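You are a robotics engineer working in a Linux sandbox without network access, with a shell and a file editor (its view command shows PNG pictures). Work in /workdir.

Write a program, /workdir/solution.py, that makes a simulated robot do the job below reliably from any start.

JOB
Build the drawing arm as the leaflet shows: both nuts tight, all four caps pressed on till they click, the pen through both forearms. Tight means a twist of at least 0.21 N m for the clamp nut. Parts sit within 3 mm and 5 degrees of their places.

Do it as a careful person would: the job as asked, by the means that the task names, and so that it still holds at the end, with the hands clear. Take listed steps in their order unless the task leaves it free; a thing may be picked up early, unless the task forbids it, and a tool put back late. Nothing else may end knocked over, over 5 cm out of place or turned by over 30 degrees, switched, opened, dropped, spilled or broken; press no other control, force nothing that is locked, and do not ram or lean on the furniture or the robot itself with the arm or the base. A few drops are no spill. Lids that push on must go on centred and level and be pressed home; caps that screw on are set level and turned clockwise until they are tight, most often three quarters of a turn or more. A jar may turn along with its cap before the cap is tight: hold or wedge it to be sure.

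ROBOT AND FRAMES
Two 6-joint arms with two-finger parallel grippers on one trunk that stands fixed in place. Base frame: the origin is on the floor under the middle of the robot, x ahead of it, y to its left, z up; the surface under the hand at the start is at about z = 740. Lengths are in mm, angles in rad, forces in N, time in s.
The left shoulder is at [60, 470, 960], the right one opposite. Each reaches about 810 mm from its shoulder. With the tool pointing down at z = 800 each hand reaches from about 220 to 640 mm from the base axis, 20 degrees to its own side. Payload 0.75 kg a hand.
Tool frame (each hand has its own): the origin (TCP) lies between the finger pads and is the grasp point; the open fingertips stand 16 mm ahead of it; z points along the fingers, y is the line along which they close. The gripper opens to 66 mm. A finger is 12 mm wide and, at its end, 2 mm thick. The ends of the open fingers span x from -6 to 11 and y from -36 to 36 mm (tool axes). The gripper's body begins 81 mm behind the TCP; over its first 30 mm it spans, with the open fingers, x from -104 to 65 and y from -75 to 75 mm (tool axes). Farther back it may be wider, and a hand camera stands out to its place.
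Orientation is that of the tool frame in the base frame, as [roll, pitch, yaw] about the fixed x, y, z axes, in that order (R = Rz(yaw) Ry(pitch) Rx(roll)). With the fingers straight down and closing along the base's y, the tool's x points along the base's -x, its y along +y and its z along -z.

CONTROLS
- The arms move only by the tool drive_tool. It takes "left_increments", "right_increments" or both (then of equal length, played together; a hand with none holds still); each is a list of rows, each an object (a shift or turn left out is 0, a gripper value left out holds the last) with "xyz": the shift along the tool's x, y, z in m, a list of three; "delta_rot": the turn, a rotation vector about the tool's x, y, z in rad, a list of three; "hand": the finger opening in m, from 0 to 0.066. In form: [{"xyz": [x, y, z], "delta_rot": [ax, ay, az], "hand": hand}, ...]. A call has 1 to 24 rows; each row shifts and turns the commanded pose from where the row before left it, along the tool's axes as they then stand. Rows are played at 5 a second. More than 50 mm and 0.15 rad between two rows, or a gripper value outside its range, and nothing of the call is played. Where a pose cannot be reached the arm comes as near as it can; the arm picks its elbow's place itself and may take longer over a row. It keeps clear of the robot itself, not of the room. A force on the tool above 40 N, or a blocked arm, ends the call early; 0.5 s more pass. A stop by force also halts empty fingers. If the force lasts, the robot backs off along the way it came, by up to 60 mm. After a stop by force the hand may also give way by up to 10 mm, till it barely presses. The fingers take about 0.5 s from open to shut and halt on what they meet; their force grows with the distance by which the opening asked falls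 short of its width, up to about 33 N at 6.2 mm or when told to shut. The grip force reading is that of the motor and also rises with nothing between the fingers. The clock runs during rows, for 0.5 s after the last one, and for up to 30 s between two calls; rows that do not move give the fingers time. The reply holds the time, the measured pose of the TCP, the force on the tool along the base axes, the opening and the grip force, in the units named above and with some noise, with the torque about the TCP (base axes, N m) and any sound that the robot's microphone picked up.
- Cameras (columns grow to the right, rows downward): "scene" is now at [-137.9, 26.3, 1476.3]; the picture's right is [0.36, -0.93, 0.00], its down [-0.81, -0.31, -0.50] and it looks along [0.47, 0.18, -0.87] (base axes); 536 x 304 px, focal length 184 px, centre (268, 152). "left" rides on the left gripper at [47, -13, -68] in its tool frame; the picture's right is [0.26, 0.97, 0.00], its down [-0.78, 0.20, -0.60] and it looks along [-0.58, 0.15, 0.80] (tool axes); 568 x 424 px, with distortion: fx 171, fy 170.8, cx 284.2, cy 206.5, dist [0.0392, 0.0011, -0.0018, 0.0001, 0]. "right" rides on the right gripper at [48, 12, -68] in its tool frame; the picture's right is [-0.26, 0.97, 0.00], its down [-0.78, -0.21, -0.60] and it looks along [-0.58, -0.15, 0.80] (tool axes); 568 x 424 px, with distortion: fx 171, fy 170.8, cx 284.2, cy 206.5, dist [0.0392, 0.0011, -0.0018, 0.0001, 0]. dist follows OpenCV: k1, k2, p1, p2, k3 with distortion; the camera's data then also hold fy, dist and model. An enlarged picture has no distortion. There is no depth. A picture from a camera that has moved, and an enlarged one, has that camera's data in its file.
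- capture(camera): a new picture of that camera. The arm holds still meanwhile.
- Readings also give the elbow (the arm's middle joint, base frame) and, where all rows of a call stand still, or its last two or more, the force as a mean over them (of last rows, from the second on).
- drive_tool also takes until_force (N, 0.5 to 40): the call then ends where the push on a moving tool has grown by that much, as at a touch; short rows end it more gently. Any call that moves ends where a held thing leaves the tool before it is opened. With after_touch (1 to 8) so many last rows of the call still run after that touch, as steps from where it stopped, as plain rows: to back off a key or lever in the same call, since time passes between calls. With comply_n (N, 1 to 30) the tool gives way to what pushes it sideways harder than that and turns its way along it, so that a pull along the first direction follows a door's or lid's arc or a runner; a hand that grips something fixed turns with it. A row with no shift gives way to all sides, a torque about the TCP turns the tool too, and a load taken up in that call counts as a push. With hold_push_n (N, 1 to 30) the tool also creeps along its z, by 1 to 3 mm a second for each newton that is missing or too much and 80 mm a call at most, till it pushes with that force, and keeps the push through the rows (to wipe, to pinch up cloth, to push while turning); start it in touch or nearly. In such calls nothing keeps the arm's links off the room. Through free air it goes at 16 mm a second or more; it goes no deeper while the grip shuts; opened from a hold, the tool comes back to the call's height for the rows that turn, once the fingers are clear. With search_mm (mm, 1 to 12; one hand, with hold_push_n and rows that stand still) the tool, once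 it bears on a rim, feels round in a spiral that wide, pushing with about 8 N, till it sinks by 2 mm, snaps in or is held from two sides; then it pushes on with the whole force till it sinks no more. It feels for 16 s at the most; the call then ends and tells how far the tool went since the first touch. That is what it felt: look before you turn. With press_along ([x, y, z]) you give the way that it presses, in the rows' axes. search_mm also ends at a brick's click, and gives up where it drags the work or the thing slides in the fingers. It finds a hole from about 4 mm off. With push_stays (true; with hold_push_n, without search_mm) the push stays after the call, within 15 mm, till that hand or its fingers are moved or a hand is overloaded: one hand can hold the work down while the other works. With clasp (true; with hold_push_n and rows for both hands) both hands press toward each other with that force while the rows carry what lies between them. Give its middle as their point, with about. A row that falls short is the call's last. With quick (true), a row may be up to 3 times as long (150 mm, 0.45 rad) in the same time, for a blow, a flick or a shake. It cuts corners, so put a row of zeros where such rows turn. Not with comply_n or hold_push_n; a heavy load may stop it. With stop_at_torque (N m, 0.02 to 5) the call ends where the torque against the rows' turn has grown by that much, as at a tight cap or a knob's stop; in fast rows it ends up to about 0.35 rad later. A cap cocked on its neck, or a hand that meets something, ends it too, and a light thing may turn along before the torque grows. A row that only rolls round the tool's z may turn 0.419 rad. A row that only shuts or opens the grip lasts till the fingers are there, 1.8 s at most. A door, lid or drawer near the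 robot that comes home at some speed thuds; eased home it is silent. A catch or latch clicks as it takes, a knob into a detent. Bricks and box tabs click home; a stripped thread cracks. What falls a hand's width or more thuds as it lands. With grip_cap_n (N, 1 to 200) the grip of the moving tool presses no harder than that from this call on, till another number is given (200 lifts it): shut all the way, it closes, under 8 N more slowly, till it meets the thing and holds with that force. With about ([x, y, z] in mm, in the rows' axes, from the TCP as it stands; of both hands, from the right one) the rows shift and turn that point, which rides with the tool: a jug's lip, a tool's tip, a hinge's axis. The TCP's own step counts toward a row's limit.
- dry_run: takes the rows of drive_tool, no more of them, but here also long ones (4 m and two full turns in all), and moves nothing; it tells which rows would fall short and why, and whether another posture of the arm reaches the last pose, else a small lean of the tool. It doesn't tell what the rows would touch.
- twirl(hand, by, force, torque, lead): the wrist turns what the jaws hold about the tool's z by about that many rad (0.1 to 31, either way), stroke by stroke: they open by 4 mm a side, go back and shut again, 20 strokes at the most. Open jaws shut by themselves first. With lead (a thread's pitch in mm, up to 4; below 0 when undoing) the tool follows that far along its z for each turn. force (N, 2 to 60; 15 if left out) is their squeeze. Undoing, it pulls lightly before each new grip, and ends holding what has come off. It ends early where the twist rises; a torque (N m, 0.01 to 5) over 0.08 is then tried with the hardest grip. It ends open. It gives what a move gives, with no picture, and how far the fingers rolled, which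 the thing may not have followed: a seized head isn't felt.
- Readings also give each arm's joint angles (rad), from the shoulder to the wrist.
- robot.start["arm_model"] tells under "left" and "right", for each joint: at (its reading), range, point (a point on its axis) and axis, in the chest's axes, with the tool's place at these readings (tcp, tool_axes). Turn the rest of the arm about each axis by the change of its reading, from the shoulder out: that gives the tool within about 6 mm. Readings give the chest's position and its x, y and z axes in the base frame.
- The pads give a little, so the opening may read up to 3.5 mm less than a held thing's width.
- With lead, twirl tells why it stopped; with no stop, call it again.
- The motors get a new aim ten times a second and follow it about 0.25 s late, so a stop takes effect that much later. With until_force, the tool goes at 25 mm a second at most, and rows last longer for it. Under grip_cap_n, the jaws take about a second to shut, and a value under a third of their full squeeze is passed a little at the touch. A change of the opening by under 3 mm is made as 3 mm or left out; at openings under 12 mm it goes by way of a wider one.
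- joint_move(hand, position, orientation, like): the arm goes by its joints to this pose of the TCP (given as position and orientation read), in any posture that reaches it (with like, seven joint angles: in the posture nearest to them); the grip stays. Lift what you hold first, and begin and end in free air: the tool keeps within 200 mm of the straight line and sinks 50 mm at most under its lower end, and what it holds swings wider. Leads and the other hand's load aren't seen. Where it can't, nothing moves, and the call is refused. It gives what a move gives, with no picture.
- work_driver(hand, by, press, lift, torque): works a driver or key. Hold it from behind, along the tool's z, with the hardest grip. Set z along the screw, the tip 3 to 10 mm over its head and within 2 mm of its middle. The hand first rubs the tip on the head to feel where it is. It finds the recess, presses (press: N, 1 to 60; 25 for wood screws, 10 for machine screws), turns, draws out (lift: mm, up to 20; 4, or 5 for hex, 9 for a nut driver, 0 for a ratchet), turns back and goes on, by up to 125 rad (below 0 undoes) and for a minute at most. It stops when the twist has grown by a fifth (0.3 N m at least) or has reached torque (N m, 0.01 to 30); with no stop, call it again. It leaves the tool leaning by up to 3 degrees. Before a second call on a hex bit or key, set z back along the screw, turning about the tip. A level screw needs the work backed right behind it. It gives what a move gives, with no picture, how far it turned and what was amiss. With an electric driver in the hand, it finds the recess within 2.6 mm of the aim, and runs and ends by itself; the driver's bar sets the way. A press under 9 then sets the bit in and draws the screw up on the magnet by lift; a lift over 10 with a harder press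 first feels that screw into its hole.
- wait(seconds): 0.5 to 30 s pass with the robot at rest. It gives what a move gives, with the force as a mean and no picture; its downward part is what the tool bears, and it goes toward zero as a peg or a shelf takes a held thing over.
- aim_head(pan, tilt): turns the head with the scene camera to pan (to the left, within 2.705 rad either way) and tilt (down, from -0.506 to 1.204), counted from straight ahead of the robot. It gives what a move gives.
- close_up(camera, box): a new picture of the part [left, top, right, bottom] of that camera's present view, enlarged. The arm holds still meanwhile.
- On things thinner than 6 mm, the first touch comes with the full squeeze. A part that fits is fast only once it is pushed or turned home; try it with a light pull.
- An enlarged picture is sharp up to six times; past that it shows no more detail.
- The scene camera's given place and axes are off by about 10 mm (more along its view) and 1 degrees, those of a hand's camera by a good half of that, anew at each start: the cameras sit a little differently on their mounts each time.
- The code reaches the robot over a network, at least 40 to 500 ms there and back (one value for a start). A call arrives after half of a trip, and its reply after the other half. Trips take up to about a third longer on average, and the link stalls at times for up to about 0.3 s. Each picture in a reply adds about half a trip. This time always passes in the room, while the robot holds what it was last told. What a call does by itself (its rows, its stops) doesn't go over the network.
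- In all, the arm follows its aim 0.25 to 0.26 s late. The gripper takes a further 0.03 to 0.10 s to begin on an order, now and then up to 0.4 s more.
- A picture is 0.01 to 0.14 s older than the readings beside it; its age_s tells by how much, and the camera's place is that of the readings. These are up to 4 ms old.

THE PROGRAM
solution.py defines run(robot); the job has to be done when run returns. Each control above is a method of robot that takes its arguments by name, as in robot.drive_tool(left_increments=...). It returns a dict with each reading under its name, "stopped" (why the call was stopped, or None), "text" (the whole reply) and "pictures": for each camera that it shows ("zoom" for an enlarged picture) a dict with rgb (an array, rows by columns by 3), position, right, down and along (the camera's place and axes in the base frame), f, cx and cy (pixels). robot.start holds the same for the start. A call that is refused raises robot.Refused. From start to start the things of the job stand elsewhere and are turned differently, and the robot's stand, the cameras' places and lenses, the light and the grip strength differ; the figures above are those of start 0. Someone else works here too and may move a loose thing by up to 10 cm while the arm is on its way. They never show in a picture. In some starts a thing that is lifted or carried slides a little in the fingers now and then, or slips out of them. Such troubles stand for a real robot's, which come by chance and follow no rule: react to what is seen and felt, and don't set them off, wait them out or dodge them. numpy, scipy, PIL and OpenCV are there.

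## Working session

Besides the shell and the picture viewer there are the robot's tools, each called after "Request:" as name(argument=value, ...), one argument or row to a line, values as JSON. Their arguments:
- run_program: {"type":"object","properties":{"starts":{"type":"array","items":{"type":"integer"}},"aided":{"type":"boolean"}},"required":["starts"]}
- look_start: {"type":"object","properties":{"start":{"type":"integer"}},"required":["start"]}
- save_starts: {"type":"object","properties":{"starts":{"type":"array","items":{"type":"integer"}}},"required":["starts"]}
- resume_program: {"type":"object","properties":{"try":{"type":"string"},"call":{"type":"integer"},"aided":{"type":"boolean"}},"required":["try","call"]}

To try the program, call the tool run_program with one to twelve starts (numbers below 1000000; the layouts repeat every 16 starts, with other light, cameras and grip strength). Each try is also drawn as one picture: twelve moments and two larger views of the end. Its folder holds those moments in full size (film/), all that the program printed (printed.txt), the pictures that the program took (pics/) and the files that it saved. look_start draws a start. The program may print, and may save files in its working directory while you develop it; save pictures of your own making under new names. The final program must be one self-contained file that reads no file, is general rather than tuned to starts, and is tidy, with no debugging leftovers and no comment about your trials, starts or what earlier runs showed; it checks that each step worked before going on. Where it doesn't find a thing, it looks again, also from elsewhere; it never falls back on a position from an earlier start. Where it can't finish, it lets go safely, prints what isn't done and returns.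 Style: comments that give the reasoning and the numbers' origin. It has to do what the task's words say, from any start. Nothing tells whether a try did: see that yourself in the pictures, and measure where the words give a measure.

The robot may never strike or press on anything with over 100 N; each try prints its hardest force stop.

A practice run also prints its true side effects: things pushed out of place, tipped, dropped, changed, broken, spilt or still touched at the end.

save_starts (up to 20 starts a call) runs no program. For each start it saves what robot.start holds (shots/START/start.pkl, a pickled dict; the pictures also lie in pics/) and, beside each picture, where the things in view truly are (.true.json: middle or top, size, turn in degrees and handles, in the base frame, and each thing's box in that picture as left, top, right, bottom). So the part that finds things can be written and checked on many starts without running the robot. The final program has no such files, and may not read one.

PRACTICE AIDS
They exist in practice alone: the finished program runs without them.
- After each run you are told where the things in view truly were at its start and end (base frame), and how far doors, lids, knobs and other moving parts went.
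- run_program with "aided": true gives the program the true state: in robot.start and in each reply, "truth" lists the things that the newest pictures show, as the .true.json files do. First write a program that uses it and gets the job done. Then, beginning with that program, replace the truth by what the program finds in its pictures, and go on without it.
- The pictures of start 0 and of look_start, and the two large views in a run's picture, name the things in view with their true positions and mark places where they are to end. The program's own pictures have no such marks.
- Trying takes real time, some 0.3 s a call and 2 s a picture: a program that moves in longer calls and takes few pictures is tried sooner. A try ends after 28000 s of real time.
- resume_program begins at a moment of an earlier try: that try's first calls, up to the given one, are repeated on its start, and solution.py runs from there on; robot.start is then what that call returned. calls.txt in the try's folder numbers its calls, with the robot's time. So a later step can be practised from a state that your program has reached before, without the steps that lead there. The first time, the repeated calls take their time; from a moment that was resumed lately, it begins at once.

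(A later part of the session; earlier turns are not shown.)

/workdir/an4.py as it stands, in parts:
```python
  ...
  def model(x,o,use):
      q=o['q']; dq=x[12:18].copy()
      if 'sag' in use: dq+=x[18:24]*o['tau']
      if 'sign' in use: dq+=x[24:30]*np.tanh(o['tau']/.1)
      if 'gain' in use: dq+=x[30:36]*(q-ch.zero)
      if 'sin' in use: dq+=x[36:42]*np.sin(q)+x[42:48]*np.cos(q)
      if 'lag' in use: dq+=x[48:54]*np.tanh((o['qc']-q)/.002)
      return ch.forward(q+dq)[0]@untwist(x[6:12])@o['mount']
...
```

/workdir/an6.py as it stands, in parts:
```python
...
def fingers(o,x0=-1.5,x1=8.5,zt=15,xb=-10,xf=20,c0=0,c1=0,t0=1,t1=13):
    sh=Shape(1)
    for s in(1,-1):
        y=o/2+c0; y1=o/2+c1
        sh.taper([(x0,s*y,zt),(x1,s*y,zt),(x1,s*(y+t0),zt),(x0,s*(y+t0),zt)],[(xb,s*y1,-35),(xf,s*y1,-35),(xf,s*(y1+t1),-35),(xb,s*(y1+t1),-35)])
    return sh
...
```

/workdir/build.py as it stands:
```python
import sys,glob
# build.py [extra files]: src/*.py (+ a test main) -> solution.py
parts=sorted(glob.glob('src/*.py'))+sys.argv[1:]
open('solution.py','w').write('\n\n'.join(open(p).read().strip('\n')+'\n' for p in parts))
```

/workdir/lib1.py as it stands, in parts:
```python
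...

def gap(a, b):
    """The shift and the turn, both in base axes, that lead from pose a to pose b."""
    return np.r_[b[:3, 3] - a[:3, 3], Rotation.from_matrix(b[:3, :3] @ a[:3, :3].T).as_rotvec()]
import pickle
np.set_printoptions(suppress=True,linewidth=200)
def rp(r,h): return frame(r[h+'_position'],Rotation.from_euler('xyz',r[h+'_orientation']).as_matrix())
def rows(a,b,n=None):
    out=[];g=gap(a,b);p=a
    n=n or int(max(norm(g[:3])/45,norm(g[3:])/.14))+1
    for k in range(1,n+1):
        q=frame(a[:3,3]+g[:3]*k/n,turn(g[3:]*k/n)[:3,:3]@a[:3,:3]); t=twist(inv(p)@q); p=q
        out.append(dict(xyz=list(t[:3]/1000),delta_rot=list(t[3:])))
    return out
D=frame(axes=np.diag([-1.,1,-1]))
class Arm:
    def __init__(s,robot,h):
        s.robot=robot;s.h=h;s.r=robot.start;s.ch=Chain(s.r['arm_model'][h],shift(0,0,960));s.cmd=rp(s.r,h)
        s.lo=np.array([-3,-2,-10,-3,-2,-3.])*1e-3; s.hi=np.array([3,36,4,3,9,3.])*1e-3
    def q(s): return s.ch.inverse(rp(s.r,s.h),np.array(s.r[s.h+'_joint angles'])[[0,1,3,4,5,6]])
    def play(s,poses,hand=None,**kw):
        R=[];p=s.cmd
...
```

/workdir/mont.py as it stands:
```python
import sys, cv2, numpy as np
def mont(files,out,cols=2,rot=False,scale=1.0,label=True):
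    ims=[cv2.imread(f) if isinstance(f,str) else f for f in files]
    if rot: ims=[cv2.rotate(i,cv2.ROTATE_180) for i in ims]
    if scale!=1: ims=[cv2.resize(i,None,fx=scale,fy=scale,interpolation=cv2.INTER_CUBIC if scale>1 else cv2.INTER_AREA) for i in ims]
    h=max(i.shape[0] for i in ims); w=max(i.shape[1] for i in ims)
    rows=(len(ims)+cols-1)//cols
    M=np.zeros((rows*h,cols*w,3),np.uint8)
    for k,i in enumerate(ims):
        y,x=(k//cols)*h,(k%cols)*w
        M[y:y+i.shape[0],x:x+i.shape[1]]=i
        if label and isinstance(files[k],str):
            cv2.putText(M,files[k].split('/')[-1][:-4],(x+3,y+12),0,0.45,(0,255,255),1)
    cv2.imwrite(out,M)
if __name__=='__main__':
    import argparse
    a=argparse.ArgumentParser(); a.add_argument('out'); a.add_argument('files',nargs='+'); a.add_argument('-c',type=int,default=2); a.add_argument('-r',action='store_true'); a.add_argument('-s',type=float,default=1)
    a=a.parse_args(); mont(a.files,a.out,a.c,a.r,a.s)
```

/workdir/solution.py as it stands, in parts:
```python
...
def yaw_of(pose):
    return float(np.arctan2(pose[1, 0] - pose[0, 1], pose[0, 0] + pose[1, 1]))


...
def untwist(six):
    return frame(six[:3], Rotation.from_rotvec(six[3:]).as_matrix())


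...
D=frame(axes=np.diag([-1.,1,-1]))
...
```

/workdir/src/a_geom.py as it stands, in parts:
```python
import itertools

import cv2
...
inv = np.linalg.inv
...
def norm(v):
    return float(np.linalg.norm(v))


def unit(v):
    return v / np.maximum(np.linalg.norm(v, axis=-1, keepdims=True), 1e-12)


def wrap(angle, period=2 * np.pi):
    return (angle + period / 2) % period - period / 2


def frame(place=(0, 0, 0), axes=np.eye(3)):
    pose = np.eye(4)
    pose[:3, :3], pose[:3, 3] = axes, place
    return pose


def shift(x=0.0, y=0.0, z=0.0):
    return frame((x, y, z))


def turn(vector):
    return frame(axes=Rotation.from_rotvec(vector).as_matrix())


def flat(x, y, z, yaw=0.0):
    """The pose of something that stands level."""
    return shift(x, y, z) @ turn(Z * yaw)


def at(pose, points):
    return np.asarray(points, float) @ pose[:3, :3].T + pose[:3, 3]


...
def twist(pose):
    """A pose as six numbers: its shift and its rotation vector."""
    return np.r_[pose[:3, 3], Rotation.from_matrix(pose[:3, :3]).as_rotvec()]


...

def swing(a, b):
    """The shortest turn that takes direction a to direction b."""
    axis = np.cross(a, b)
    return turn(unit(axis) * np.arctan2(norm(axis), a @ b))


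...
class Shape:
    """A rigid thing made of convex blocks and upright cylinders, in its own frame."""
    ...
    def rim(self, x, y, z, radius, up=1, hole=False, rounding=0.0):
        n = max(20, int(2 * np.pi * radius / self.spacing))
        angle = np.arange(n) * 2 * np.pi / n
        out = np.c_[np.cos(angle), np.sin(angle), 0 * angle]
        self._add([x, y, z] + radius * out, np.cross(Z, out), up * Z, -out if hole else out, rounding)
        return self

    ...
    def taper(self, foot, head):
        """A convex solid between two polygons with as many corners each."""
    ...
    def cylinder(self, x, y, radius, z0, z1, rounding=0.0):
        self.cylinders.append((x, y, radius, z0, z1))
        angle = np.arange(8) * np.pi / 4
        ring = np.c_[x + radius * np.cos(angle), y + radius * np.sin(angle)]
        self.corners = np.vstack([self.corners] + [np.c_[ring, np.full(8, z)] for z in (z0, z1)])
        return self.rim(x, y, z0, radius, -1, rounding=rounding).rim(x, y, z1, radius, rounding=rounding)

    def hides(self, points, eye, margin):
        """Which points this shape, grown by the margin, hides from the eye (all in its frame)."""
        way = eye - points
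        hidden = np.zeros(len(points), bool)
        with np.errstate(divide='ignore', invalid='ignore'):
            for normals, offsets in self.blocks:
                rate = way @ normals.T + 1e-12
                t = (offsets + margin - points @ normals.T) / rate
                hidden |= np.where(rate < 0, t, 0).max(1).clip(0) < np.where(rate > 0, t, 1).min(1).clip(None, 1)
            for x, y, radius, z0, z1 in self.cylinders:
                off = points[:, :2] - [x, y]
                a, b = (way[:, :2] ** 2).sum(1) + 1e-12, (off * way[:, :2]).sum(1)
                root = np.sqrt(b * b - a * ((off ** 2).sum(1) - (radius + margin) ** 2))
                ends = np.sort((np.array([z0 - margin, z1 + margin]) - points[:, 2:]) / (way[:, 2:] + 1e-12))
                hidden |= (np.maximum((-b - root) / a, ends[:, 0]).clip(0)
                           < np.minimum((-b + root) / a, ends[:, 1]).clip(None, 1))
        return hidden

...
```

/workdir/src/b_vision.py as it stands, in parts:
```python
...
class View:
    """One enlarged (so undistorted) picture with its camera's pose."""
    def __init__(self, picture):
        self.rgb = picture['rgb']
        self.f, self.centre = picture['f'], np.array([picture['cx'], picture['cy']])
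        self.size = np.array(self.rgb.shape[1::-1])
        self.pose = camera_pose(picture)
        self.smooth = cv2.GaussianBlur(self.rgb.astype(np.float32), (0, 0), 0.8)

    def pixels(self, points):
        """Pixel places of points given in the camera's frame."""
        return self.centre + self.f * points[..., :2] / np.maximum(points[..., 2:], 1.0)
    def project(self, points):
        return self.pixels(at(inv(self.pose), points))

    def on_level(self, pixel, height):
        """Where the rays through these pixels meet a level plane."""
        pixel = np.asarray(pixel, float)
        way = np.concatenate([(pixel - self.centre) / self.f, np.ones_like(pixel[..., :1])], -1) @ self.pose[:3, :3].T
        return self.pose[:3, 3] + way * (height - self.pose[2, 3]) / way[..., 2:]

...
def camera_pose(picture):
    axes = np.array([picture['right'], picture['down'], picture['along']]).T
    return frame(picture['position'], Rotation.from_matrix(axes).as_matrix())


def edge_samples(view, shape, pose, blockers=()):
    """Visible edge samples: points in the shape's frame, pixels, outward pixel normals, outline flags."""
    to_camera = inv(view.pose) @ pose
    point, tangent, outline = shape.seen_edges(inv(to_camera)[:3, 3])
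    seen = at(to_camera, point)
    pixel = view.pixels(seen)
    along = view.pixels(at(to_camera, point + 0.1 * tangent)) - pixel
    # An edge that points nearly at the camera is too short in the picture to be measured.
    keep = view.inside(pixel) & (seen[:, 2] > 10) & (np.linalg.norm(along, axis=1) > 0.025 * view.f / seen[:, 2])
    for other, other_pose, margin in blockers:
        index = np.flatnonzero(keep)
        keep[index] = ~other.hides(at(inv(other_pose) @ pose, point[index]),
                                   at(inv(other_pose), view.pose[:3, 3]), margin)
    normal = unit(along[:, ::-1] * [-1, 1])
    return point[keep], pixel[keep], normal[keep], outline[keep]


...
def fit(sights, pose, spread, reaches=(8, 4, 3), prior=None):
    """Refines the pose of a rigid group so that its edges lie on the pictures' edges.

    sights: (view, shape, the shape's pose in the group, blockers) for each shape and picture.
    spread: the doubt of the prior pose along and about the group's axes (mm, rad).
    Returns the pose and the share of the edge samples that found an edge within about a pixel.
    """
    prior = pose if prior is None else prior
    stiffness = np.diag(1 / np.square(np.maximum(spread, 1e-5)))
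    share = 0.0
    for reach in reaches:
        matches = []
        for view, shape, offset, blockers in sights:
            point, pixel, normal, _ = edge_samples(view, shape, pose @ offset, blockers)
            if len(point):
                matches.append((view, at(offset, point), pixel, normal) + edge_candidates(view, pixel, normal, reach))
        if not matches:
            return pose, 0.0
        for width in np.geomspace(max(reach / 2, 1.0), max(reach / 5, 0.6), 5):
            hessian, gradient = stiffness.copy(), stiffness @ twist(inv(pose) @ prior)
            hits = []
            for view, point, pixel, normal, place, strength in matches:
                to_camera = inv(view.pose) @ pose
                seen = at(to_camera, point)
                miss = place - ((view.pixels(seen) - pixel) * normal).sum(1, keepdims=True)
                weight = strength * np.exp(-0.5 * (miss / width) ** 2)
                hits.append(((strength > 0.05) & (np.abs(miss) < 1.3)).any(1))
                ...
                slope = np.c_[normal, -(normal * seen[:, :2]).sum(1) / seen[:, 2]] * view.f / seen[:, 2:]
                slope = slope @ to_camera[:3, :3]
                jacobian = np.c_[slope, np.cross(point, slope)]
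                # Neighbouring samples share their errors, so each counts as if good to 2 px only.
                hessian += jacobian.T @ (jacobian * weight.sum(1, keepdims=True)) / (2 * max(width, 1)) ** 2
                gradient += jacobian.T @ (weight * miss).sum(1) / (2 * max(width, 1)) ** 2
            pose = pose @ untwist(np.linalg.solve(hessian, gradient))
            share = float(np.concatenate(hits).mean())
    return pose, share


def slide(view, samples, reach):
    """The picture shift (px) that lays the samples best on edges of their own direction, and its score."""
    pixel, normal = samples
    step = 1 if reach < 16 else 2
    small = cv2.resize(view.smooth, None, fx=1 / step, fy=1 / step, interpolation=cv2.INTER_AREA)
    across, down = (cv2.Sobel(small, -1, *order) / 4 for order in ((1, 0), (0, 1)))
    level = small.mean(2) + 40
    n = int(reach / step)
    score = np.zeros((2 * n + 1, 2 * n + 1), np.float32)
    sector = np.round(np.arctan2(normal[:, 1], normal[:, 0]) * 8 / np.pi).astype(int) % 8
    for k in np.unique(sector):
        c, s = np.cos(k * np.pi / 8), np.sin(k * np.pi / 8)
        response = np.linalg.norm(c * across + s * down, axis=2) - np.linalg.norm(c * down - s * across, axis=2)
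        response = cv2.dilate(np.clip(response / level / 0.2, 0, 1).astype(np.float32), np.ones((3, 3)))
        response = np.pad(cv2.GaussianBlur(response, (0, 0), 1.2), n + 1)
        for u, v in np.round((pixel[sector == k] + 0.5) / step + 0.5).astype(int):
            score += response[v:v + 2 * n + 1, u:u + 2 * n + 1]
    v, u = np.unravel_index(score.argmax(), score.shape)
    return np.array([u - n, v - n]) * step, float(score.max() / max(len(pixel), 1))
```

View /workdir/v/a.png

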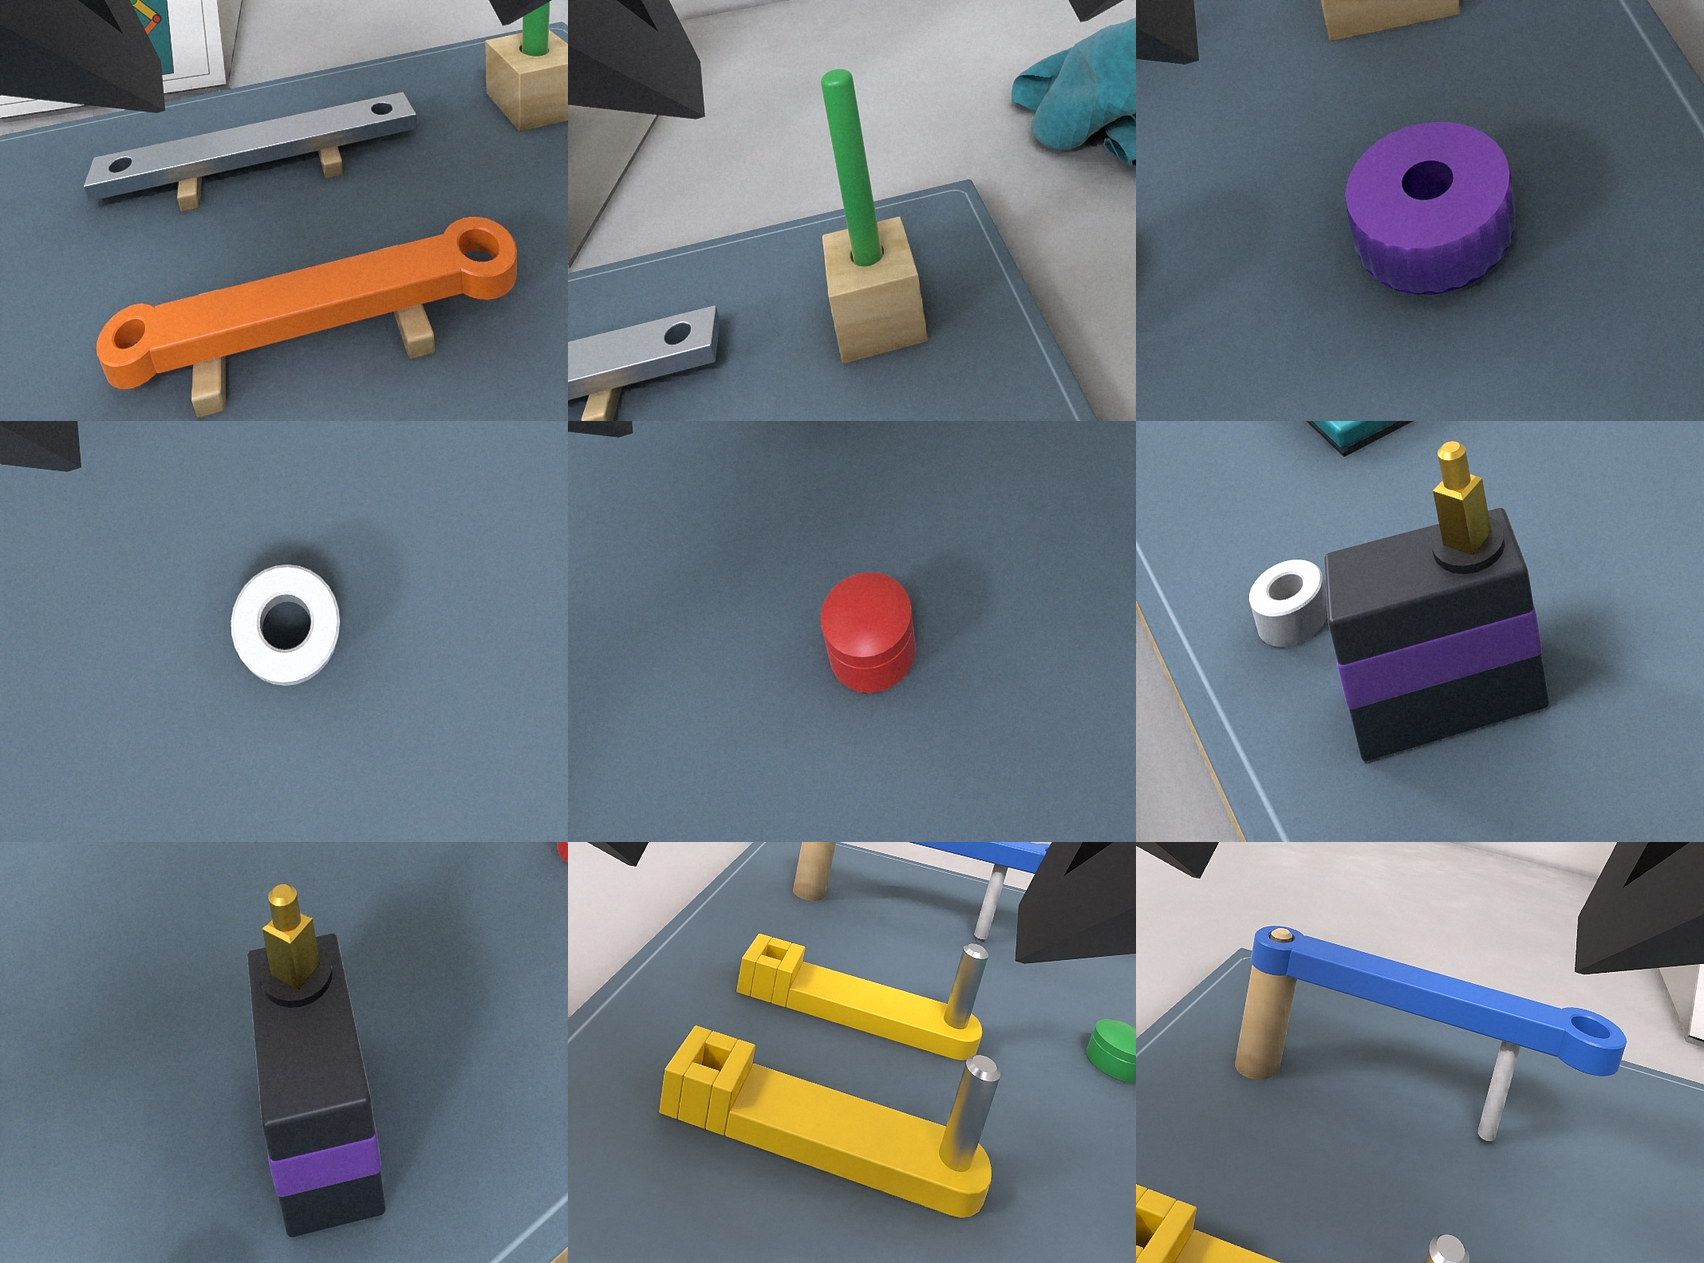

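```bash
cd /workdir; cp src/d_arm.py old_chain.py; python3 - <<'E'
s=open('src/a_geom.py').read()
s=s.replace('''def swing(a, b):''','''def gap(a, b):
    """The shift and the turn, both in the outer axes, that lead from pose a to pose b."""
    return np.r_[b[:3, 3] - a[:3, 3], Rotation.from_matrix(b[:3, :3] @ a[:3, :3].T).as_rotvec()]


def moved(pose, six):
    """The pose after a shift and a turn about its own origin, both given in the outer axes."""
    return frame(pose[:3, 3] + six[:3], turn(six[3:])[:3, :3] @ pose[:3, :3])


def cross(a, b):
    return np.array([a[1] * b[2] - a[2] * b[1], a[2] * b[0] - a[0] * b[2], a[0] * b[1] - a[1] * b[0]])


def angle_about(axis, a, b):
    """The turn about an axis that brings a as near to b as it can."""
    return math.atan2(axis @ cross(a, b), a @ b - (a @ axis) * (b @ axis))


def swing(a, b):''').replace('''def turn(vector):
    return frame(axes=Rotation.from_rotvec(vector).as_matrix())
''','''def turn(vector):
    return frame(axes=cv2.Rodrigues(np.asarray(vector, float))[0])
''').replace('import itertools\n','import functools\nimport itertools\nimport math\n')
s=s.replace('''    def hides(self, points, eye, margin):''','''    def holds(self, points, margin):
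        """Whether any of the points lies in this shape, grown by the margin."""
        for normals, offsets in self.blocks:
            if (points @ normals.T < offsets + margin).all(1).any():
                return True
        for x, y, radius, z0, z1 in self.cylinders:
            if ((np.hypot(points[:, 0] - x, points[:, 1] - y) < radius + margin)
                    & (points[:, 2] > z0 - margin) & (points[:, 2] < z1 + margin)).any():
                return True
        return False

    def hides(self, points, eye, margin):''')
open('src/a_geom.py','w').write(s)
E
cat > src/c_kit.py <<'E'
# ----------------------------------------------------------------------------------------------
# The kit. Sizes were measured on close-ups of the parts. A part's frame has z up as it is built
# in, with the origin on its underside, on the axis of the hole that it is put on by.
# The base's frame has its origin under the plate's middle and x toward the studs.
# ----------------------------------------------------------------------------------------------

TABLE, MAT = 740.0, 750.0          # the table's top, and that of the mat which the kit lies on
STUD = np.array([67.0, 57.2])      # the left stud; the right side mirrors the left one
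POCKET = np.array([52.7, 30.1])    # the left pocket's middle
SLATE_X = -76.2                    # the middle between the slate's guides
SHAFT_X = -10.0                    # a servo's shaft, from the servo's middle
UPPER, FORE = 65.0, 105.0          # from joint to joint on an upper arm and on a forearm


def base_shape():
    shape = Shape().box((-117.5, 117.5), (-100, 100), (2, 10), 0.8).box((90, 114), (-40, 40), (10, 22), 1.5)
    for side in (1, -1):
        x, y = STUD * [1, side]
        shape.cylinder(x, y, 7, 10, 45.2).cylinder(x, y, 4, 45.2, 68.1).rim(x, y, 69, 3)
        pocket = shift(*POCKET * [1, side])
        shape.box((-23.4, 23.4), (-13.35, 13.35), (10, 22), 0.3, pocket, solid=False)
        for k in (1, -1):
            shape.line(*at(pocket, [(-20.4, k * 10.4, 22), (20.4, k * 10.4, 22)]), Z, -k * Y)
            shape.line(*at(pocket, [(k * 20.4, -10.4, 22), (k * 20.4, 10.4, 22)]), Z, -k * X)
            shape.blocks += Shape().box((-23.4, 23.4), (k * 10.4, k * 13.35), (10, 22), 0, pocket).blocks
            shape.blocks += Shape().box((k * 20.4, k * 23.4), (-13.35, 13.35), (10, 22), 0, pocket).blocks
            shape.box((SLATE_X + k * 28.8, SLATE_X + k * 33.8), (side * 30.2, side * 50), (10, 14), 0.3)
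        shape.box((SLATE_X - 20, SLATE_X + 20), (side * 55.9, side * 60.9), (10, 14), 0.3)
    return shape


def servo_shape():
    shape = Shape(1).box((-20, 20), (-10, 10), (0, 36), 1).cylinder(SHAFT_X, 0, 7.5, 36, 38)
    shape.box((-3.7, 3.7), (-3.7, 3.7), (38, 51.2), 0, flat(SHAFT_X, 0, 0, np.pi / 4))
    shape.cylinder(SHAFT_X, 0, 2.8, 51.2, 59).rim(SHAFT_X, 0, 60, 1.8)
    for z, k in itertools.product((14.3, 25.3), (1, -1)):  # the purple band
        shape.line((-19, k * 10, z), (19, k * 10, z), k * Y, k * Y).line((k * 20, -9, z), (k * 20, 9, z), k * X, k * X)
    return shape


def upper_arm_shape():
    shape = Shape(1).box((-9, 9), (-9, 9), (0, 14), 0.3).box((9, UPPER), (-9, 9), (0, 8), 0.6)
    shape.cylinder(UPPER, 0, 9, 0, 8, 0.5).cylinder(UPPER, 0, 4, 8, 34.8).rim(UPPER, 0, 36, 2.8)
    for k in range(4):
        a, b, inward = at(turn(Z * k * np.pi / 2), [(3.9, -3.9, 14), (3.9, 3.9, 14), -X])
        shape.line(a, b, Z, inward)
    return shape


def forearm_shape(foot):
    shape = Shape(1).box((5, FORE - 8), (-7, 7), (0, 10), 0.8)
    shape.cylinder(0, 0, 9, 0, 10, 0.4).cylinder(FORE, 0, 11, 0, 10, 0.4)
    shape.rim(0, 0, 10, 4.2, hole=True, rounding=0.3).rim(FORE, 0, 10, 6, hole=True, rounding=0.3)
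    return shape.cylinder(82.4, 0, 2.4, -40, 0, 0.8) if foot else shape


def cap_shape(radius):
    return Shape(1).cylinder(0, 0, radius, 0, 10.8).rim(0, 0, 7.6, radius).rim(0, 0, 0, 3.5, -1, hole=True)


def bush_shape(radius, hole, low, high, rounding):
    shape = Shape(1).cylinder(0, 0, radius, low, high, rounding)
    return shape.rim(0, 0, high, hole, hole=True, rounding=rounding).rim(0, 0, low, hole, -1, True, rounding)


def bar_shape():
    shape = Shape(1).box((-70, 70), (-9, 9), (0, 8), 0.4)
    return shape.rim(STUD[1], 0, 8, 4.6, hole=True).rim(-STUD[1], 0, 8, 4.6, hole=True)


SHAPES = {
    'base': base_shape(),
    'servo': servo_shape(),
    'slate': Shape().box((-55, 55), (-28, 28), (0, 6), 0.6),
    'bar': bar_shape(),
    'nut': bush_shape(14, 4.4, 2, 14, 0),
    'upper arm': upper_arm_shape(),
    'shaft cap': cap_shape(9),
    'ring': bush_shape(9, 4.2, 0, 10, 0.4),
    'footed forearm': forearm_shape(True),
    'plain forearm': forearm_shape(False),
    'elbow cap': cap_shape(7.5),
    'pen': Shape(1).cylinder(0, 0, 5.5, 14, 105, 1.5),
}


@functools.lru_cache(None)
def fingers_shape(opening):
    """Both fingers in the tool's frame: a wedge at the tip, and a thicker root behind it."""
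    shape = Shape(2)
    for side in (1, -1):
        def section(z, x0, x1, thickness):
            inner, outer = side * (opening / 2 + 0.2), side * (opening / 2 + 0.2 + thickness)
            return [(x0, inner, z), (x1, inner, z), (x1, outer, z), (x0, outer, z)]
        shape.taper(section(16, -1.6, 8.2, 2.5), section(-35, -11.3, 21.2, 13.7))
        shape.taper(section(-35, -11.3, 27, 15), section(-55, -16, 31, 20))
        shape.taper(section(-55, -16, 31, 20), section(-81, -20, 22, 20))
    return shape


# The gripper's body as the robot's description bounds it, and the hand camera on its stalk.
PALM = Shape(6).box((-104, 65), (-75, 75), (-200, -81)).box((34, 66), (-30, 30), (-92, -58))
E
cat > src/d_arm.py <<'E'
# ----------------------------------------------------------------------------------------------
# The arms.
# ----------------------------------------------------------------------------------------------

DOWN = frame(axes=np.diag([-1.0, 1.0, -1.0]))  # fingers down, closing along y, camera on the robot's side
STRETCH = 585.0  # most from shoulder to wrist; fully stretched (606) friction reads as a 40 N load
TURNING = [0, 1, 3, 4, 5, 6]  # the third of the seven listed joints is a dummy


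class Trouble(Exception):
    """A step did not work out."""


class Chain:
    """An arm's six joints (waist, shoulder, elbow, roll, pitch, twist), from the robot's arm model."""

    def __init__(self, model, chest):
        self.home = np.array(model['at'])[TURNING]
        self.range = np.array(model['range'])[TURNING]
        self.points = at(chest, np.array(model['point'])[TURNING])
        self.axes = unit(np.array(model['axis'])[TURNING] @ chest[:3, :3].T)
        self.tool = chest @ frame(model['tcp'], Rotation.from_matrix(np.array(model['tool_axes']).T).as_matrix())
        self.shoulder, elbow, wrist = self.points[[1, 2, 4]]
        self.upper, self.lower = elbow - self.shoulder, wrist - elbow
        self.wrist_in_tool = at(inv(self.tool), wrist)

    def forward(self, angles):
        """The tool's pose, and how its place and turn (base axes) change with each joint."""
        pose, points, axes = np.eye(4), [], []
        for point, axis, angle in zip(self.points, self.axes, angles - self.home):
            points.append(at(pose, point))
            axes.append(pose[:3, :3] @ axis)
            spin = turn(axis * angle)[:3, :3]
            pose = pose @ frame(point - spin @ point, spin)
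        pose = pose @ self.tool
        return pose, np.hstack([np.cross(axes, pose[:3, 3] - points), axes]).T

    def stretch(self, pose):
        return norm(at(pose, self.wrist_in_tool) - self.shoulder)

    def inverse(self, pose):
        """The joint angles for a pose, with the elbow up and the wrist bent the way it is at the start."""
        axes, change = self.axes, np.zeros(6)
        way = at(pose, self.wrist_in_tool) - self.shoulder
        change[0] = angle_about(axes[0], self.upper + self.lower, way)
        spin = turn(axes[0] * change[0])[:3, :3]
        a, b = norm(self.upper), norm(self.lower)
        bend = angle_about(axes[2], self.upper, self.lower)
        change[2] = math.copysign(math.acos(np.clip((way @ way - a * a - b * b) / (2 * a * b), -1, 1)), bend) - bend
        elbow = turn(axes[2] * change[2])[:3, :3]
        change[1] = angle_about(axes[1], self.upper + elbow @ self.lower, way @ spin)
        rest = (spin @ turn(axes[1] * change[1])[:3, :3] @ elbow).T @ pose[:3, :3]
        change[3] = angle_about(axes[3], self.tool[:3, 2], rest[:, 2])
        rest = turn(-axes[3] * change[3])[:3, :3] @ rest
        change[4] = angle_about(axes[4], self.tool[:3, 2], rest[:, 2])
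        rest = turn(-axes[4] * change[4])[:3, :3] @ rest
        change[5] = angle_about(axes[5], self.tool[:3, 0], rest[:, 0])
        return wrap(self.home + change)


class Link:
    """The robot, and its newest reply."""

    def __init__(self, robot):
        self.robot, self.reply = robot, robot.start

    def call(self, name, **arguments):
        reply = getattr(self.robot, name)(**arguments)
        self.reply = {**self.reply, **reply}
        return reply


class Arm:
    """One arm, steered in true poses: it allows for its readings' errors and for its joints' friction."""

    # Joint stiffness (N mm / rad), from how far each joint lags its aim when the tool presses.
    STIFFNESS = np.array([200, 400, 400, 40, 100, 15]) * 1e3

    def __init__(self, link, side):
        self.link, self.side, self.sign = link, side, 1 if side == 'left' else -1
        start = link.robot.start
        self.chain = Chain(start['arm_model'][side], frame(start['chest position'], np.array(start['chest axes']).T))
        self.lens = start['pictures'][side]
        self.given_mount = inv(self.read()) @ camera_pose(self.lens)
        # What the calibration finds: where the arm's foot and camera sit, and each joint's zero.
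        self.foot, self.mount, self.zero = np.eye(4), self.given_mount, np.zeros(6)
        # Friction: where each joint comes to rest, less its aim, after turning up and after turning down.
        self.lag = np.array([[-3, -1, -5, -2, -3, -3], [3, 34, 5, 2, 3, 3]]) * 1e-3
        self.aim = self.read()
        self.load = None

    def read(self):
        reply = self.link.reply
        return frame(reply[self.side + '_position'], Rotation.from_euler('xyz', reply[self.side + '_orientation']).as_matrix())

    @property
    def angles(self):
        return self.chain.inverse(self.read())

    @property
    def opening(self):
        return self.link.reply[self.side + '_opening']

    @property
    def pose(self):
        return self.pose_at(self.angles)

    def pose_at(self, angles):
        return self.foot @ self.chain.forward(angles + self.zero)[0]

    def angles_for(self, pose):
        return self.chain.inverse(inv(self.foot) @ pose) - self.zero

    def strain(self, pose):
        """How near a pose is to the arm's limits: 0 at ease, 1 at a limit, more beyond."""
        stretch = (self.chain.stretch(pose) - STRETCH) / 60 + 1
        if stretch > 1:
            return stretch
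        angles = self.angles_for(pose)
        room = np.minimum(angles - self.chain.range[:, 0], self.chain.range[:, 1] - angles).min()
        # A straight wrist, or a forearm rolled far over, makes small moves of the tool large ones of the joints.
        return max(0.0, stretch, 1.25 - room / 0.4, 2 - angles[4] / 0.35, abs(angles[3]) / 0.6 - 1.5)

    def play(self, aims, opening=None, **options):
        """Sends aims (as read) to the robot, one a row, with more rows between them where they lie far apart."""
        rows, last = [], self.aim
        for aim in aims:
            way = gap(last, aim)
            count = int(max(norm(way[:3]) / 48, norm(way[3:]) / 0.145)) + 1
            for pose in [moved(last, way * (k + 1) / count) for k in range(count)]:
                step = twist(inv(last) @ pose)
                rows.append({'xyz': (step[:3] / 1000).tolist(), 'delta_rot': step[3:].tolist()})
                last = pose
        if opening is not None:
            rows[0]['hand'] = float(np.clip(opening, 0, 66)) / 1000
        for first in range(0, len(rows), 24):
            reply = self.link.call('drive_tool', **{self.side + '_increments': rows[first:first + 24]}, **options)
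            if reply['stopped']:
                self.aim = self.read()
                raise Trouble(f'the {self.side} arm was stopped: {reply["stopped"]}')
        self.aim = last

    def follow(self, path, force=None, rest=1, learn=False, **options):
        """Runs through joint angles, aiming each joint past its goal by as much as its friction holds it back.

        force: what the tool is to exert at the end (N, base axes); the aims are wound up by that much.
        """
        aims, last, sense = [], self.angles, np.zeros(6)
        for k, angles in enumerate(path):
            sense = np.where(np.abs(angles - last) > 4e-4, np.sign(angles - last), sense)
            last = np.where(np.abs(angles - last) > 4e-4, angles, last)
            jacobian = self.chain.forward(angles)[1]
            # The shoulder's friction grows with the weight's lever; its lag is kept for a lever of 500 mm.
            scale = np.array([1, np.clip(abs(jacobian[2, 1]) / 500, 0.6, 1.15), 1, 1, 1, 1])
            aim = angles - scale * (self.lag.mean(0) + sense * (self.lag[0] - self.lag[1]) / 2)
            if force is not None:
                aim = aim + jacobian[:3].T @ force / self.STIFFNESS * (k + 1) / len(path)
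            aims.append(self.chain.forward(aim)[0])
        self.play(aims + aims[-1:] * rest, **options)
        if learn:
            miss = np.clip((self.angles - path[-1]) / scale, -0.01, 0.01)
            self.lag += 0.5 * miss * [sense > 0, sense < 0]

    def line(self, a, b, step):
        way = gap(a, b)
        count = int(max(norm(way[:3]), norm(way[3:]) * 250) / step) + 1
        return [self.angles_for(moved(a, way * (k + 1) / count)) for k in range(count)]

    def glide(self, pose, step=12.0, **options):
        """A straight move, at so many mm a row."""
        self.follow(self.line(self.pose, pose, step), **options)

    def drop_in(self, pose, rise=6.0):
        """Comes down onto a pose so that every joint arrives turning the way that a further descent turns it."""
        angles = self.angles_for(pose)
        back = self.angles_for(shift(z=rise) @ pose) - angles
        back = np.where(back < -2e-3, -1, 1) * np.maximum(np.abs(back), [0.005, 0.008, 0.008, 0.008, 0.008, 0.008])
        self.follow([angles + share * back for share in (1.3, 1.3, 1, 0.6, 0.25, 0)], learn=True)

    def settle(self, pose, tolerance=0.5, tries=6, point=(0, 0, 12)):
        """Drops in until a point of the tool is that near its goal sideways; the arm's scatter is about 0.5 mm."""
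        for _ in range(tries):
            self.drop_in(pose)
            miss = at(pose, point) - at(self.pose, point)
            if norm(miss[:2]) < tolerance and abs(miss[2]) < 2 * tolerance and norm(gap(self.pose, pose)[3:]) < 0.012:
                break

    def grip(self, opening, **options):
        """Moves the fingers alone."""
        self.play([self.aim] * 3, opening, **options)

    def swing_to(self, angles, **options):
        """A move by the joints, which leaves the tool no lower than the straight way between the ends' heights."""
        first = self.angles
        count = int((np.abs(angles - first) / [0.075, 0.075, 0.09, 0.14, 0.14, 0.14]).max()) + 1
        self.follow([first + (angles - first) * (k + 1) / count for k in range(count)], **options)

    def sync(self, angles):
        """Goes to joint angles by an absolute order, after which the robot's aim is known exactly."""
        self.aim = self.chain.forward(angles)[0]
        self.link.call('joint_move', hand=self.side, position=self.aim[:3, 3].tolist(),
                       orientation=Rotation.from_matrix(self.aim[:3, :3]).as_euler('xyz').tolist(),
                       like=np.insert(angles, 2, 0).tolist())

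    def look(self, points, margin=0.0):
        """An enlarged picture from the hand's camera that takes in these points, with its true pose."""
        box = zoom_box(self.lens, at(inv(self.pose @ self.mount), points), margin)
        view = View(self.link.call('close_up', camera=self.side, box=box)['pictures']['zoom'])
        view.angles = self.chain.inverse(view.pose @ inv(self.given_mount))
        tool = self.pose_at(view.angles)
        view.pose, view.tool = tool @ self.mount, tool
        view.blockers = [(fingers_shape(round(self.opening)), tool, 0.8)]
        return view


def zoom_box(lens, points, margin):
    """The part of a camera's picture that holds these points (camera frame) with a margin (mm) round them."""
    size = np.array(lens['rgb'].shape[1::-1])
    depth = np.maximum(points[:, 2:], 20)
    ray = points[:, :2] / depth
    pixel = ray * (1 + lens.get('dist', [0])[0] * (ray ** 2).sum(1, keepdims=True)) * lens['f'] + [lens['cx'], lens['cy']]
    low = (pixel - margin * lens['f'] / depth).min(0).clip(0, size)
    high = (pixel + margin * lens['f'] / depth).max(0).clip(0, size)
    half = size * np.clip(((high - low) / size).max(), 1 / 6, 1) / 2  # past six times a picture gains nothing
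    middle = np.clip((low + high) / 2, half, size - half)
    return [int(v) for v in np.r_[middle - half, middle + half]]
E
cat > an8.py <<'E'
from dev import *
import time
s=pickle.load(open('shots/0/start.pkl','rb'))
rng=np.random.default_rng(0)
for h in('left','right'):
    ch=Chain(s['arm_model'][h],shift(0,0,960)); e=[]
    for k in range(200):
        q=np.array([.5,.8,.9,0,1.2,0])+rng.uniform(-1,1,6)*[.8,.4,.4,1.2,.8,3]
        T=ch.forward(q)[0]; q2=ch.inverse(T); e.append(np.r_[np.abs(q2-q).max()*1e3,norm(gap(ch.forward(q2)[0],T)[:3])])
    print(np.max(e,0)); t=time.time()
    for k in range(1000): ch.inverse(T)
    print(time.time()-t, ch.wrist_in_tool, norm(ch.upper),norm(ch.lower))
print({k:(v if k!='rgb' else v.shape) for k,v in s['pictures']['left'].items()})
L=pickle.load(open('runs/011_start12/log.pkl','rb'))['log']
print({k:(v if k!='rgb' else v.shape) for k,v in L[0]['pic'].items()})
E
python3 an8.py; head -12 runs/011_start12/calls.txt
```

```text
[2.53491758 0.48491125]
0.14365100860595703 [-1.62940570e-01  5.76234366e-02 -1.99718452e+02] 305.8376857092664 299.99036651199316
[2.23214748 0.37540724]
0.13469958305358887 [-1.41891063e-01  2.58626993e-03 -1.99712994e+02] 305.8455983008421 300.0117997679425
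{'position': array([ 284.7,  110.2, 1116.7]), 'right': array([-0.2555,  0.9667,  0.0132]), 'down': array([0.7796, 0.198 , 0.5941]), 'along': array([ 0.5717,  0.162 , -0.8042]), 'f': 171.0, 'cx': 284.2, 'cy': 206.5, 'fy': 170.8, 'dist': array([ 0.0392,  0.0011, -0.0018,  0.0001,  0.    ]), 'model': 'radial', 'age_s': 0.042, 'rgb': (424, 568, 3)}
{'position': array([ 459.3,   16.8, 1006.5]), 'right': array([-0.7838, -0.5917, -0.1885]), 'down': array([-0.6097,  0.7908,  0.0527]), 'along': array([ 0.1178,  0.1562, -0.9807]), 'f': 272.8, 'cx': 148.3, 'cy': 308.5, 'age_s': 0.085, 'rgb': (421, 568, 3)}
1 5.1 s drive_tool
2 7.0 s drive_tool
3 12.7 s drive_tool
4 15.0 s drive_tool
5 15.3 s close_up
6 21.0 s drive_tool
7 22.1 s drive_tool
8 22.4 s close_up
9 26.5 s drive_tool
10 26.8 s close_up
11 32.5 s drive_tool
12 33.4 s drive_tool
```

```bash
cd /workdir; python3 - <<'E'
s=open('src/d_arm.py').read()
s=s.replace('''    def inverse(self, pose):
        """The joint angles for a pose, with the elbow up and the wrist bent the way it is at the start."""
''','''    def inverse(self, pose):
        """The joint angles for a pose. The model's axes meet only nearly; a second pass takes out what that leaves."""
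        angles = self.rough_inverse(pose)
        return angles + wrap(angles - self.rough_inverse(self.forward(angles)[0]))

    def rough_inverse(self, pose):
        """Closed form, with the elbow up and the wrist bent the way it is at the start."""
''').replace('''        angles = self.angles_for(pose)
        room =''','''        angles = self.chain.rough_inverse(pose)
        room =''')
open('src/d_arm.py','w').write(s)
s=open('src/b_vision.py').read()
s=s.replace('''        self.smooth = cv2.GaussianBlur(self.rgb.astype(np.float32), (0, 0), 0.8)
''','''        self.smooth = cv2.GaussianBlur(self.rgb.astype(np.float32), (0, 0), 0.8)
        self.blockers = []  # (shape, pose, margin) of what rides with the camera
        self.responses = {}
''').replace("for other, other_pose, margin in blockers:","for other, other_pose, margin in [*view.blockers, *blockers]:")
s=s.replace('''    Returns the pose and the share of the edge samples that found an edge within about a pixel.
''','''    Returns the pose, the share of the edge samples that found an edge within about a pixel, and
    the information (inverse covariance) of the pose in the group's axes.
''').replace("return pose, 0.0\n","return pose, 0.0, stiffness\n").replace("    return pose, share\n","    return pose, share, hessian\n").replace("    share = 0.0\n","    share, hessian = 0.0, stiffness\n")
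s=s[:s.index('def slide')]+'''def edge_maps(view, step):
    """For eight directions, how clear an edge of that direction lies at or next to each pixel (0 to 1)."""
    if step not in view.responses:
        small = cv2.resize(view.smooth, None, fx=1 / step, fy=1 / step, interpolation=cv2.INTER_AREA)
        across, down = (cv2.Sobel(small, -1, *order) / 4 for order in ((1, 0), (0, 1)))
        maps = []
        for angle in np.arange(8) * np.pi / 8:
            c, s = math.cos(angle), math.sin(angle)
            response = np.linalg.norm(c * across + s * down, axis=2) - np.linalg.norm(c * down - s * across, axis=2)
            response = cv2.dilate(np.clip(response / (small.mean(2) + 40) / 0.2, 0, 1), np.ones((3, 3)))
            maps.append(np.pad(cv2.GaussianBlur(response, (0, 0), 1.2), 64))
        view.responses[step] = maps
    return view.responses[step]


def slide(view, shape, pose, reach, blockers=()):
    """Shifts a shape across the picture, by up to reach mm, to where it lies best on edges: (score, pose)."""
    _, pixel, normal, _ = edge_samples(view, shape, pose, blockers)
    if len(pixel) < 10:
        return 0.0, pose
    depth = at(inv(view.pose) @ pose, shape.corners.mean(0))[2]
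    step = 1 if np.ptp(pixel, axis=0).max() < 60 else 2
    n = int(np.clip(reach * view.f / depth / step, 1, 60))
    maps, every = edge_maps(view, step), len(pixel) // 300 + 1
    sector = np.round(np.arctan2(normal[:, 1], normal[:, 0]) * 8 / np.pi).astype(int) % 8
    corner = np.round((pixel + 0.5) / step - 0.5).astype(int) + 64 - n
    score = np.mean([maps[k][v:v + 2 * n + 1, u:u + 2 * n + 1] for k, (u, v) in zip(sector[::every], corner[::every])], 0)
    v, u = np.unravel_index(score.argmax(), score.shape)
    return float(score.max()), frame(view.pose[:3, :2] @ [u - n, v - n] * step * depth / view.f) @ pose
'''
open('src/b_vision.py','w').write(s)
E
cat > src/e_calibrate.py <<'E'
# ----------------------------------------------------------------------------------------------
# Calibration. The readings are some degrees off, but nearly all of that is a fixed error in each
# joint's zero, in the arm's foot and in the camera's mount. The base serves as the target.
# ----------------------------------------------------------------------------------------------

def sight_base(view, guess, doubt):
    """The base's pose in one picture, whose camera may be off by doubt (1: some 30 mm and 4 degrees)."""
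    shape, eye = SHAPES['base'], view.pose[:3, 3]
    tries = []
    for roll, scale in itertools.product((0, -0.05, 0.05), repeat=2):
        pose = view.pose @ turn(Z * roll * doubt) @ inv(view.pose) @ guess
        tries.append(slide(view, shape, frame((pose[:3, 3] - eye) * scale * doubt) @ pose, 50 * doubt))
    pose = max(tries, key=lambda found: found[0])[1]
    return fit([(view, shape, np.eye(4), ())], pose, (30, 30, 30, 0.1, 0.1, 0.1), (16, 12, 8, 4, 3))


def calibration_poses(arm, base, count):
    """Views of the base from high enough to be safe, as unlike one another in the joints as can be."""
    random, found = np.random.default_rng(0), []
    for _ in range(6000):
        place = base[:3, 3] + random.uniform([-260, -150, 150], [60, 330, 240]) * [1, arm.sign, 1]
        lean = turn(Z * random.uniform(-np.pi, np.pi))[:3, 0] * random.uniform(0, 0.75)
        pose = frame(place) @ turn(lean) @ turn(Z * random.uniform(-np.pi, np.pi)) @ DOWN
        x, y, z = at(inv(pose @ arm.mount) @ base, [30, 0, 10])
        # The upper part of a hand's picture is free of fingers.
        if abs(x) < 0.6 * z and -0.75 * z < y < -0.15 * z and z < 400 and place[0] > 250 and arm.strain(pose) < 0.9:
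            found.append(arm.angles_for(pose))
    found = np.array(found)
    spread = found / found.std(0)
    chosen = [0]
    while len(chosen) < count:
        chosen.append(int(np.linalg.norm(spread[:, None] - spread[chosen], axis=2).min(1).argmax()))
    return sorted(found[chosen], key=lambda angles: angles[5])


def solve_calibration(arms, sightings, guess):
    """Fits the arms' errors and the base's place to (arm, joint angles, base as seen by the camera, information)."""
    # The errors to be expected, from the robot's description: foot, camera mount, joint zeros.
    usual = np.r_[3, 3, 3, 0.01, 0.01, 0.005, 6, 6, 8, 0.01, 0.01, 0.01, [0.03] * 6]
    floor = np.diag(np.square([0.2, 0.2, 0.2, 0.001, 0.001, 0.001]))  # what this error model leaves unexplained
    weights = [np.linalg.cholesky(inv(inv(information) + floor)).T for *_, information in sightings]

    def apply(x):
        for arm, errors in zip(arms, x[3:].reshape(len(arms), -1) * usual):
            arm.foot = frame(arm.chain.shoulder) @ untwist(errors[:6]) @ frame(-arm.chain.shoulder)
            arm.mount, arm.zero = arm.given_mount @ untwist(errors[6:12]), errors[12:]
        return flat(guess[0, 3] + 30 * x[0], guess[1, 3] + 30 * x[1], MAT, yaw_of(guess) + 0.1 * x[2])

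    def misses(x):
        back = inv(apply(x))
        return np.concatenate([x] + [weight @ twist(back @ arm.pose_at(angles) @ arm.mount @ seen)
                                     for (arm, angles, seen, _), weight in zip(sightings, weights)])

    start = least_squares(misses, np.zeros(3 + 18 * len(arms)), max_nfev=8).x
    result = least_squares(misses, start, loss='soft_l1', f_scale=2.0, max_nfev=15)
    return apply(result.x), np.linalg.norm(result.fun[len(start):].reshape(-1, 6), axis=1)
E
cat > t/dbg.py <<'E'
import pickle
np.set_printoptions(suppress=True,linewidth=200,precision=2)
def tw(p): return twist(p)*[1,1,1,57.3,57.3,57.3]
E
cat > t/cal2.py <<'E'
def teal_base(view):
    hsv=cv2.cvtColor(view.rgb,cv2.COLOR_RGB2HSV)
    m=((hsv[...,0]>82)&(hsv[...,0]<100)&(hsv[...,1]>110)&(hsv[...,2]>50)).astype(np.uint8)
    best=None
    for c in cv2.findContours(m,cv2.RETR_EXTERNAL,cv2.CHAIN_APPROX_NONE)[0]:
        p=view.on_level(c[:,0],760)[:,:2].astype(np.float32); (x,y),(w,h),a=cv2.minAreaRect(p)
        e=abs(max(w,h)-235)+abs(min(w,h)-200)
        if best is None or e<best[0]: best=(e,x,y)
    print('teal',np.array(best)); return flat(best[1],best[2],MAT)
def run(robot):
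    link=Link(robot); arms=[Arm(link,'left'),Arm(link,'right')]; D={'tiles':[],'off':[]}
    for a in arms:
        a.park=a.angles_for(shift(280,a.sign*500,1030)@DOWN); a.sync(a.park); print(a.side,(a.angles-a.park)*1e3)
    link.call('aim_head',pan=-0.1,tilt=0.87)
    lens=link.call('capture',camera='scene')['pictures']['scene']; D['lens']=lens; cam=camera_pose(lens)
    def scene(x,y,r):
        o=link.call('close_up',camera='scene',box=zoom_box(lens,at(inv(cam),[[x,y,750]]),r)); D['tiles'].append((o['pictures']['zoom'],o.get('truth'))); return View(o['pictures']['zoom'])
    v=scene(490,-50,260); base=teal_base(v)
    v=scene(base[0,3],base[1,3],140); seen,share,_=sight_base(v,base,.5); print(tw(seen),share)
    base=flat(seen[0,3],seen[1,3],MAT,yaw_of(seen)); c=at(seen,[0,0,10]); base[:2,3]=v.on_level(v.project(c),760)[:2]
    for x in(-110,110):
        for y in(-420,0,380): scene(base[0,3]+x,base[1,3]+y,100)
    S=[]
    for a in arms:
        for q in calibration_poses(a,base,10):
            q0=a.angles; a.swing_to(q,rest=2); D['off'].append((a.side,q0,q,a.angles,a.chain.inverse(a.aim)))
            v=a.look(at(base,SHAPES['base'].corners),20)
            p,share,info=sight_base(v,base,1)
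            if share>.6: S.append((a,v.angles,inv(v.pose)@p,info))
            else: print('low',share)
        a.swing_to(a.park)
    base,miss=solve_calibration(arms,S,base); print(tw(base),miss)
    for a in arms: print(a.zero*1e3,tw(inv(a.given_mount)@a.mount),tw(a.foot))
    D['S']=[(s[0].side,)+s[1:] for s in S]; D['base']=base; D['start']={k:v for k,v in robot.start.items()}
    pickle.dump(D,open('log.pkl','wb'))
E
python3 build.py t/dbg.py t/cal2.py; python3 -c "
exec(open('solution.py').read())
class R: start=pickle.load(open('shots/13/start.pkl','rb'))
l=Link(R); a=Arm(l,'left')
import time; t=time.time()
for q in calibration_poses(a,flat(572,-150,750),10): print(q,a.pose_at(q)[:3,3])
print(time.time()-t)
"
```

```text
[ 0.62  0.76  0.91  0.32  1.06 -2.86] [542.57  60.11 934.9 ]
[ 0.69  0.05  1.97  0.23  0.57 -2.42] [391.82 163.38 959.25]
[ 1.02  0.03  1.95 -0.72  0.67 -2.02] [365.94 128.43 989.29]
[ 1.24  0.51  1.47 -0.79  0.97 -0.42] [342.23   5.05 920.25]
[0.79 0.65 0.91 0.02 1.25 0.41] [476.33  45.81 975.79]
[0.35 0.7  1.08 0.71 1.31 0.47] [535.94 163.11 935.58]
[0.71 0.55 1.36 0.6  0.68 0.48] [469.52  22.41 933.39]
[ 1.26  0.84  0.87 -0.65  1.45  1.35] [346.85 -29.28 916.52]
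[1.   0.36 1.66 0.04 0.49 1.86] [355.16   7.38 925.36]
[ 1.06  0.76  1.05 -0.33  0.79  2.33] [417.01 -70.51 902.47]
0.6042666435241699
```

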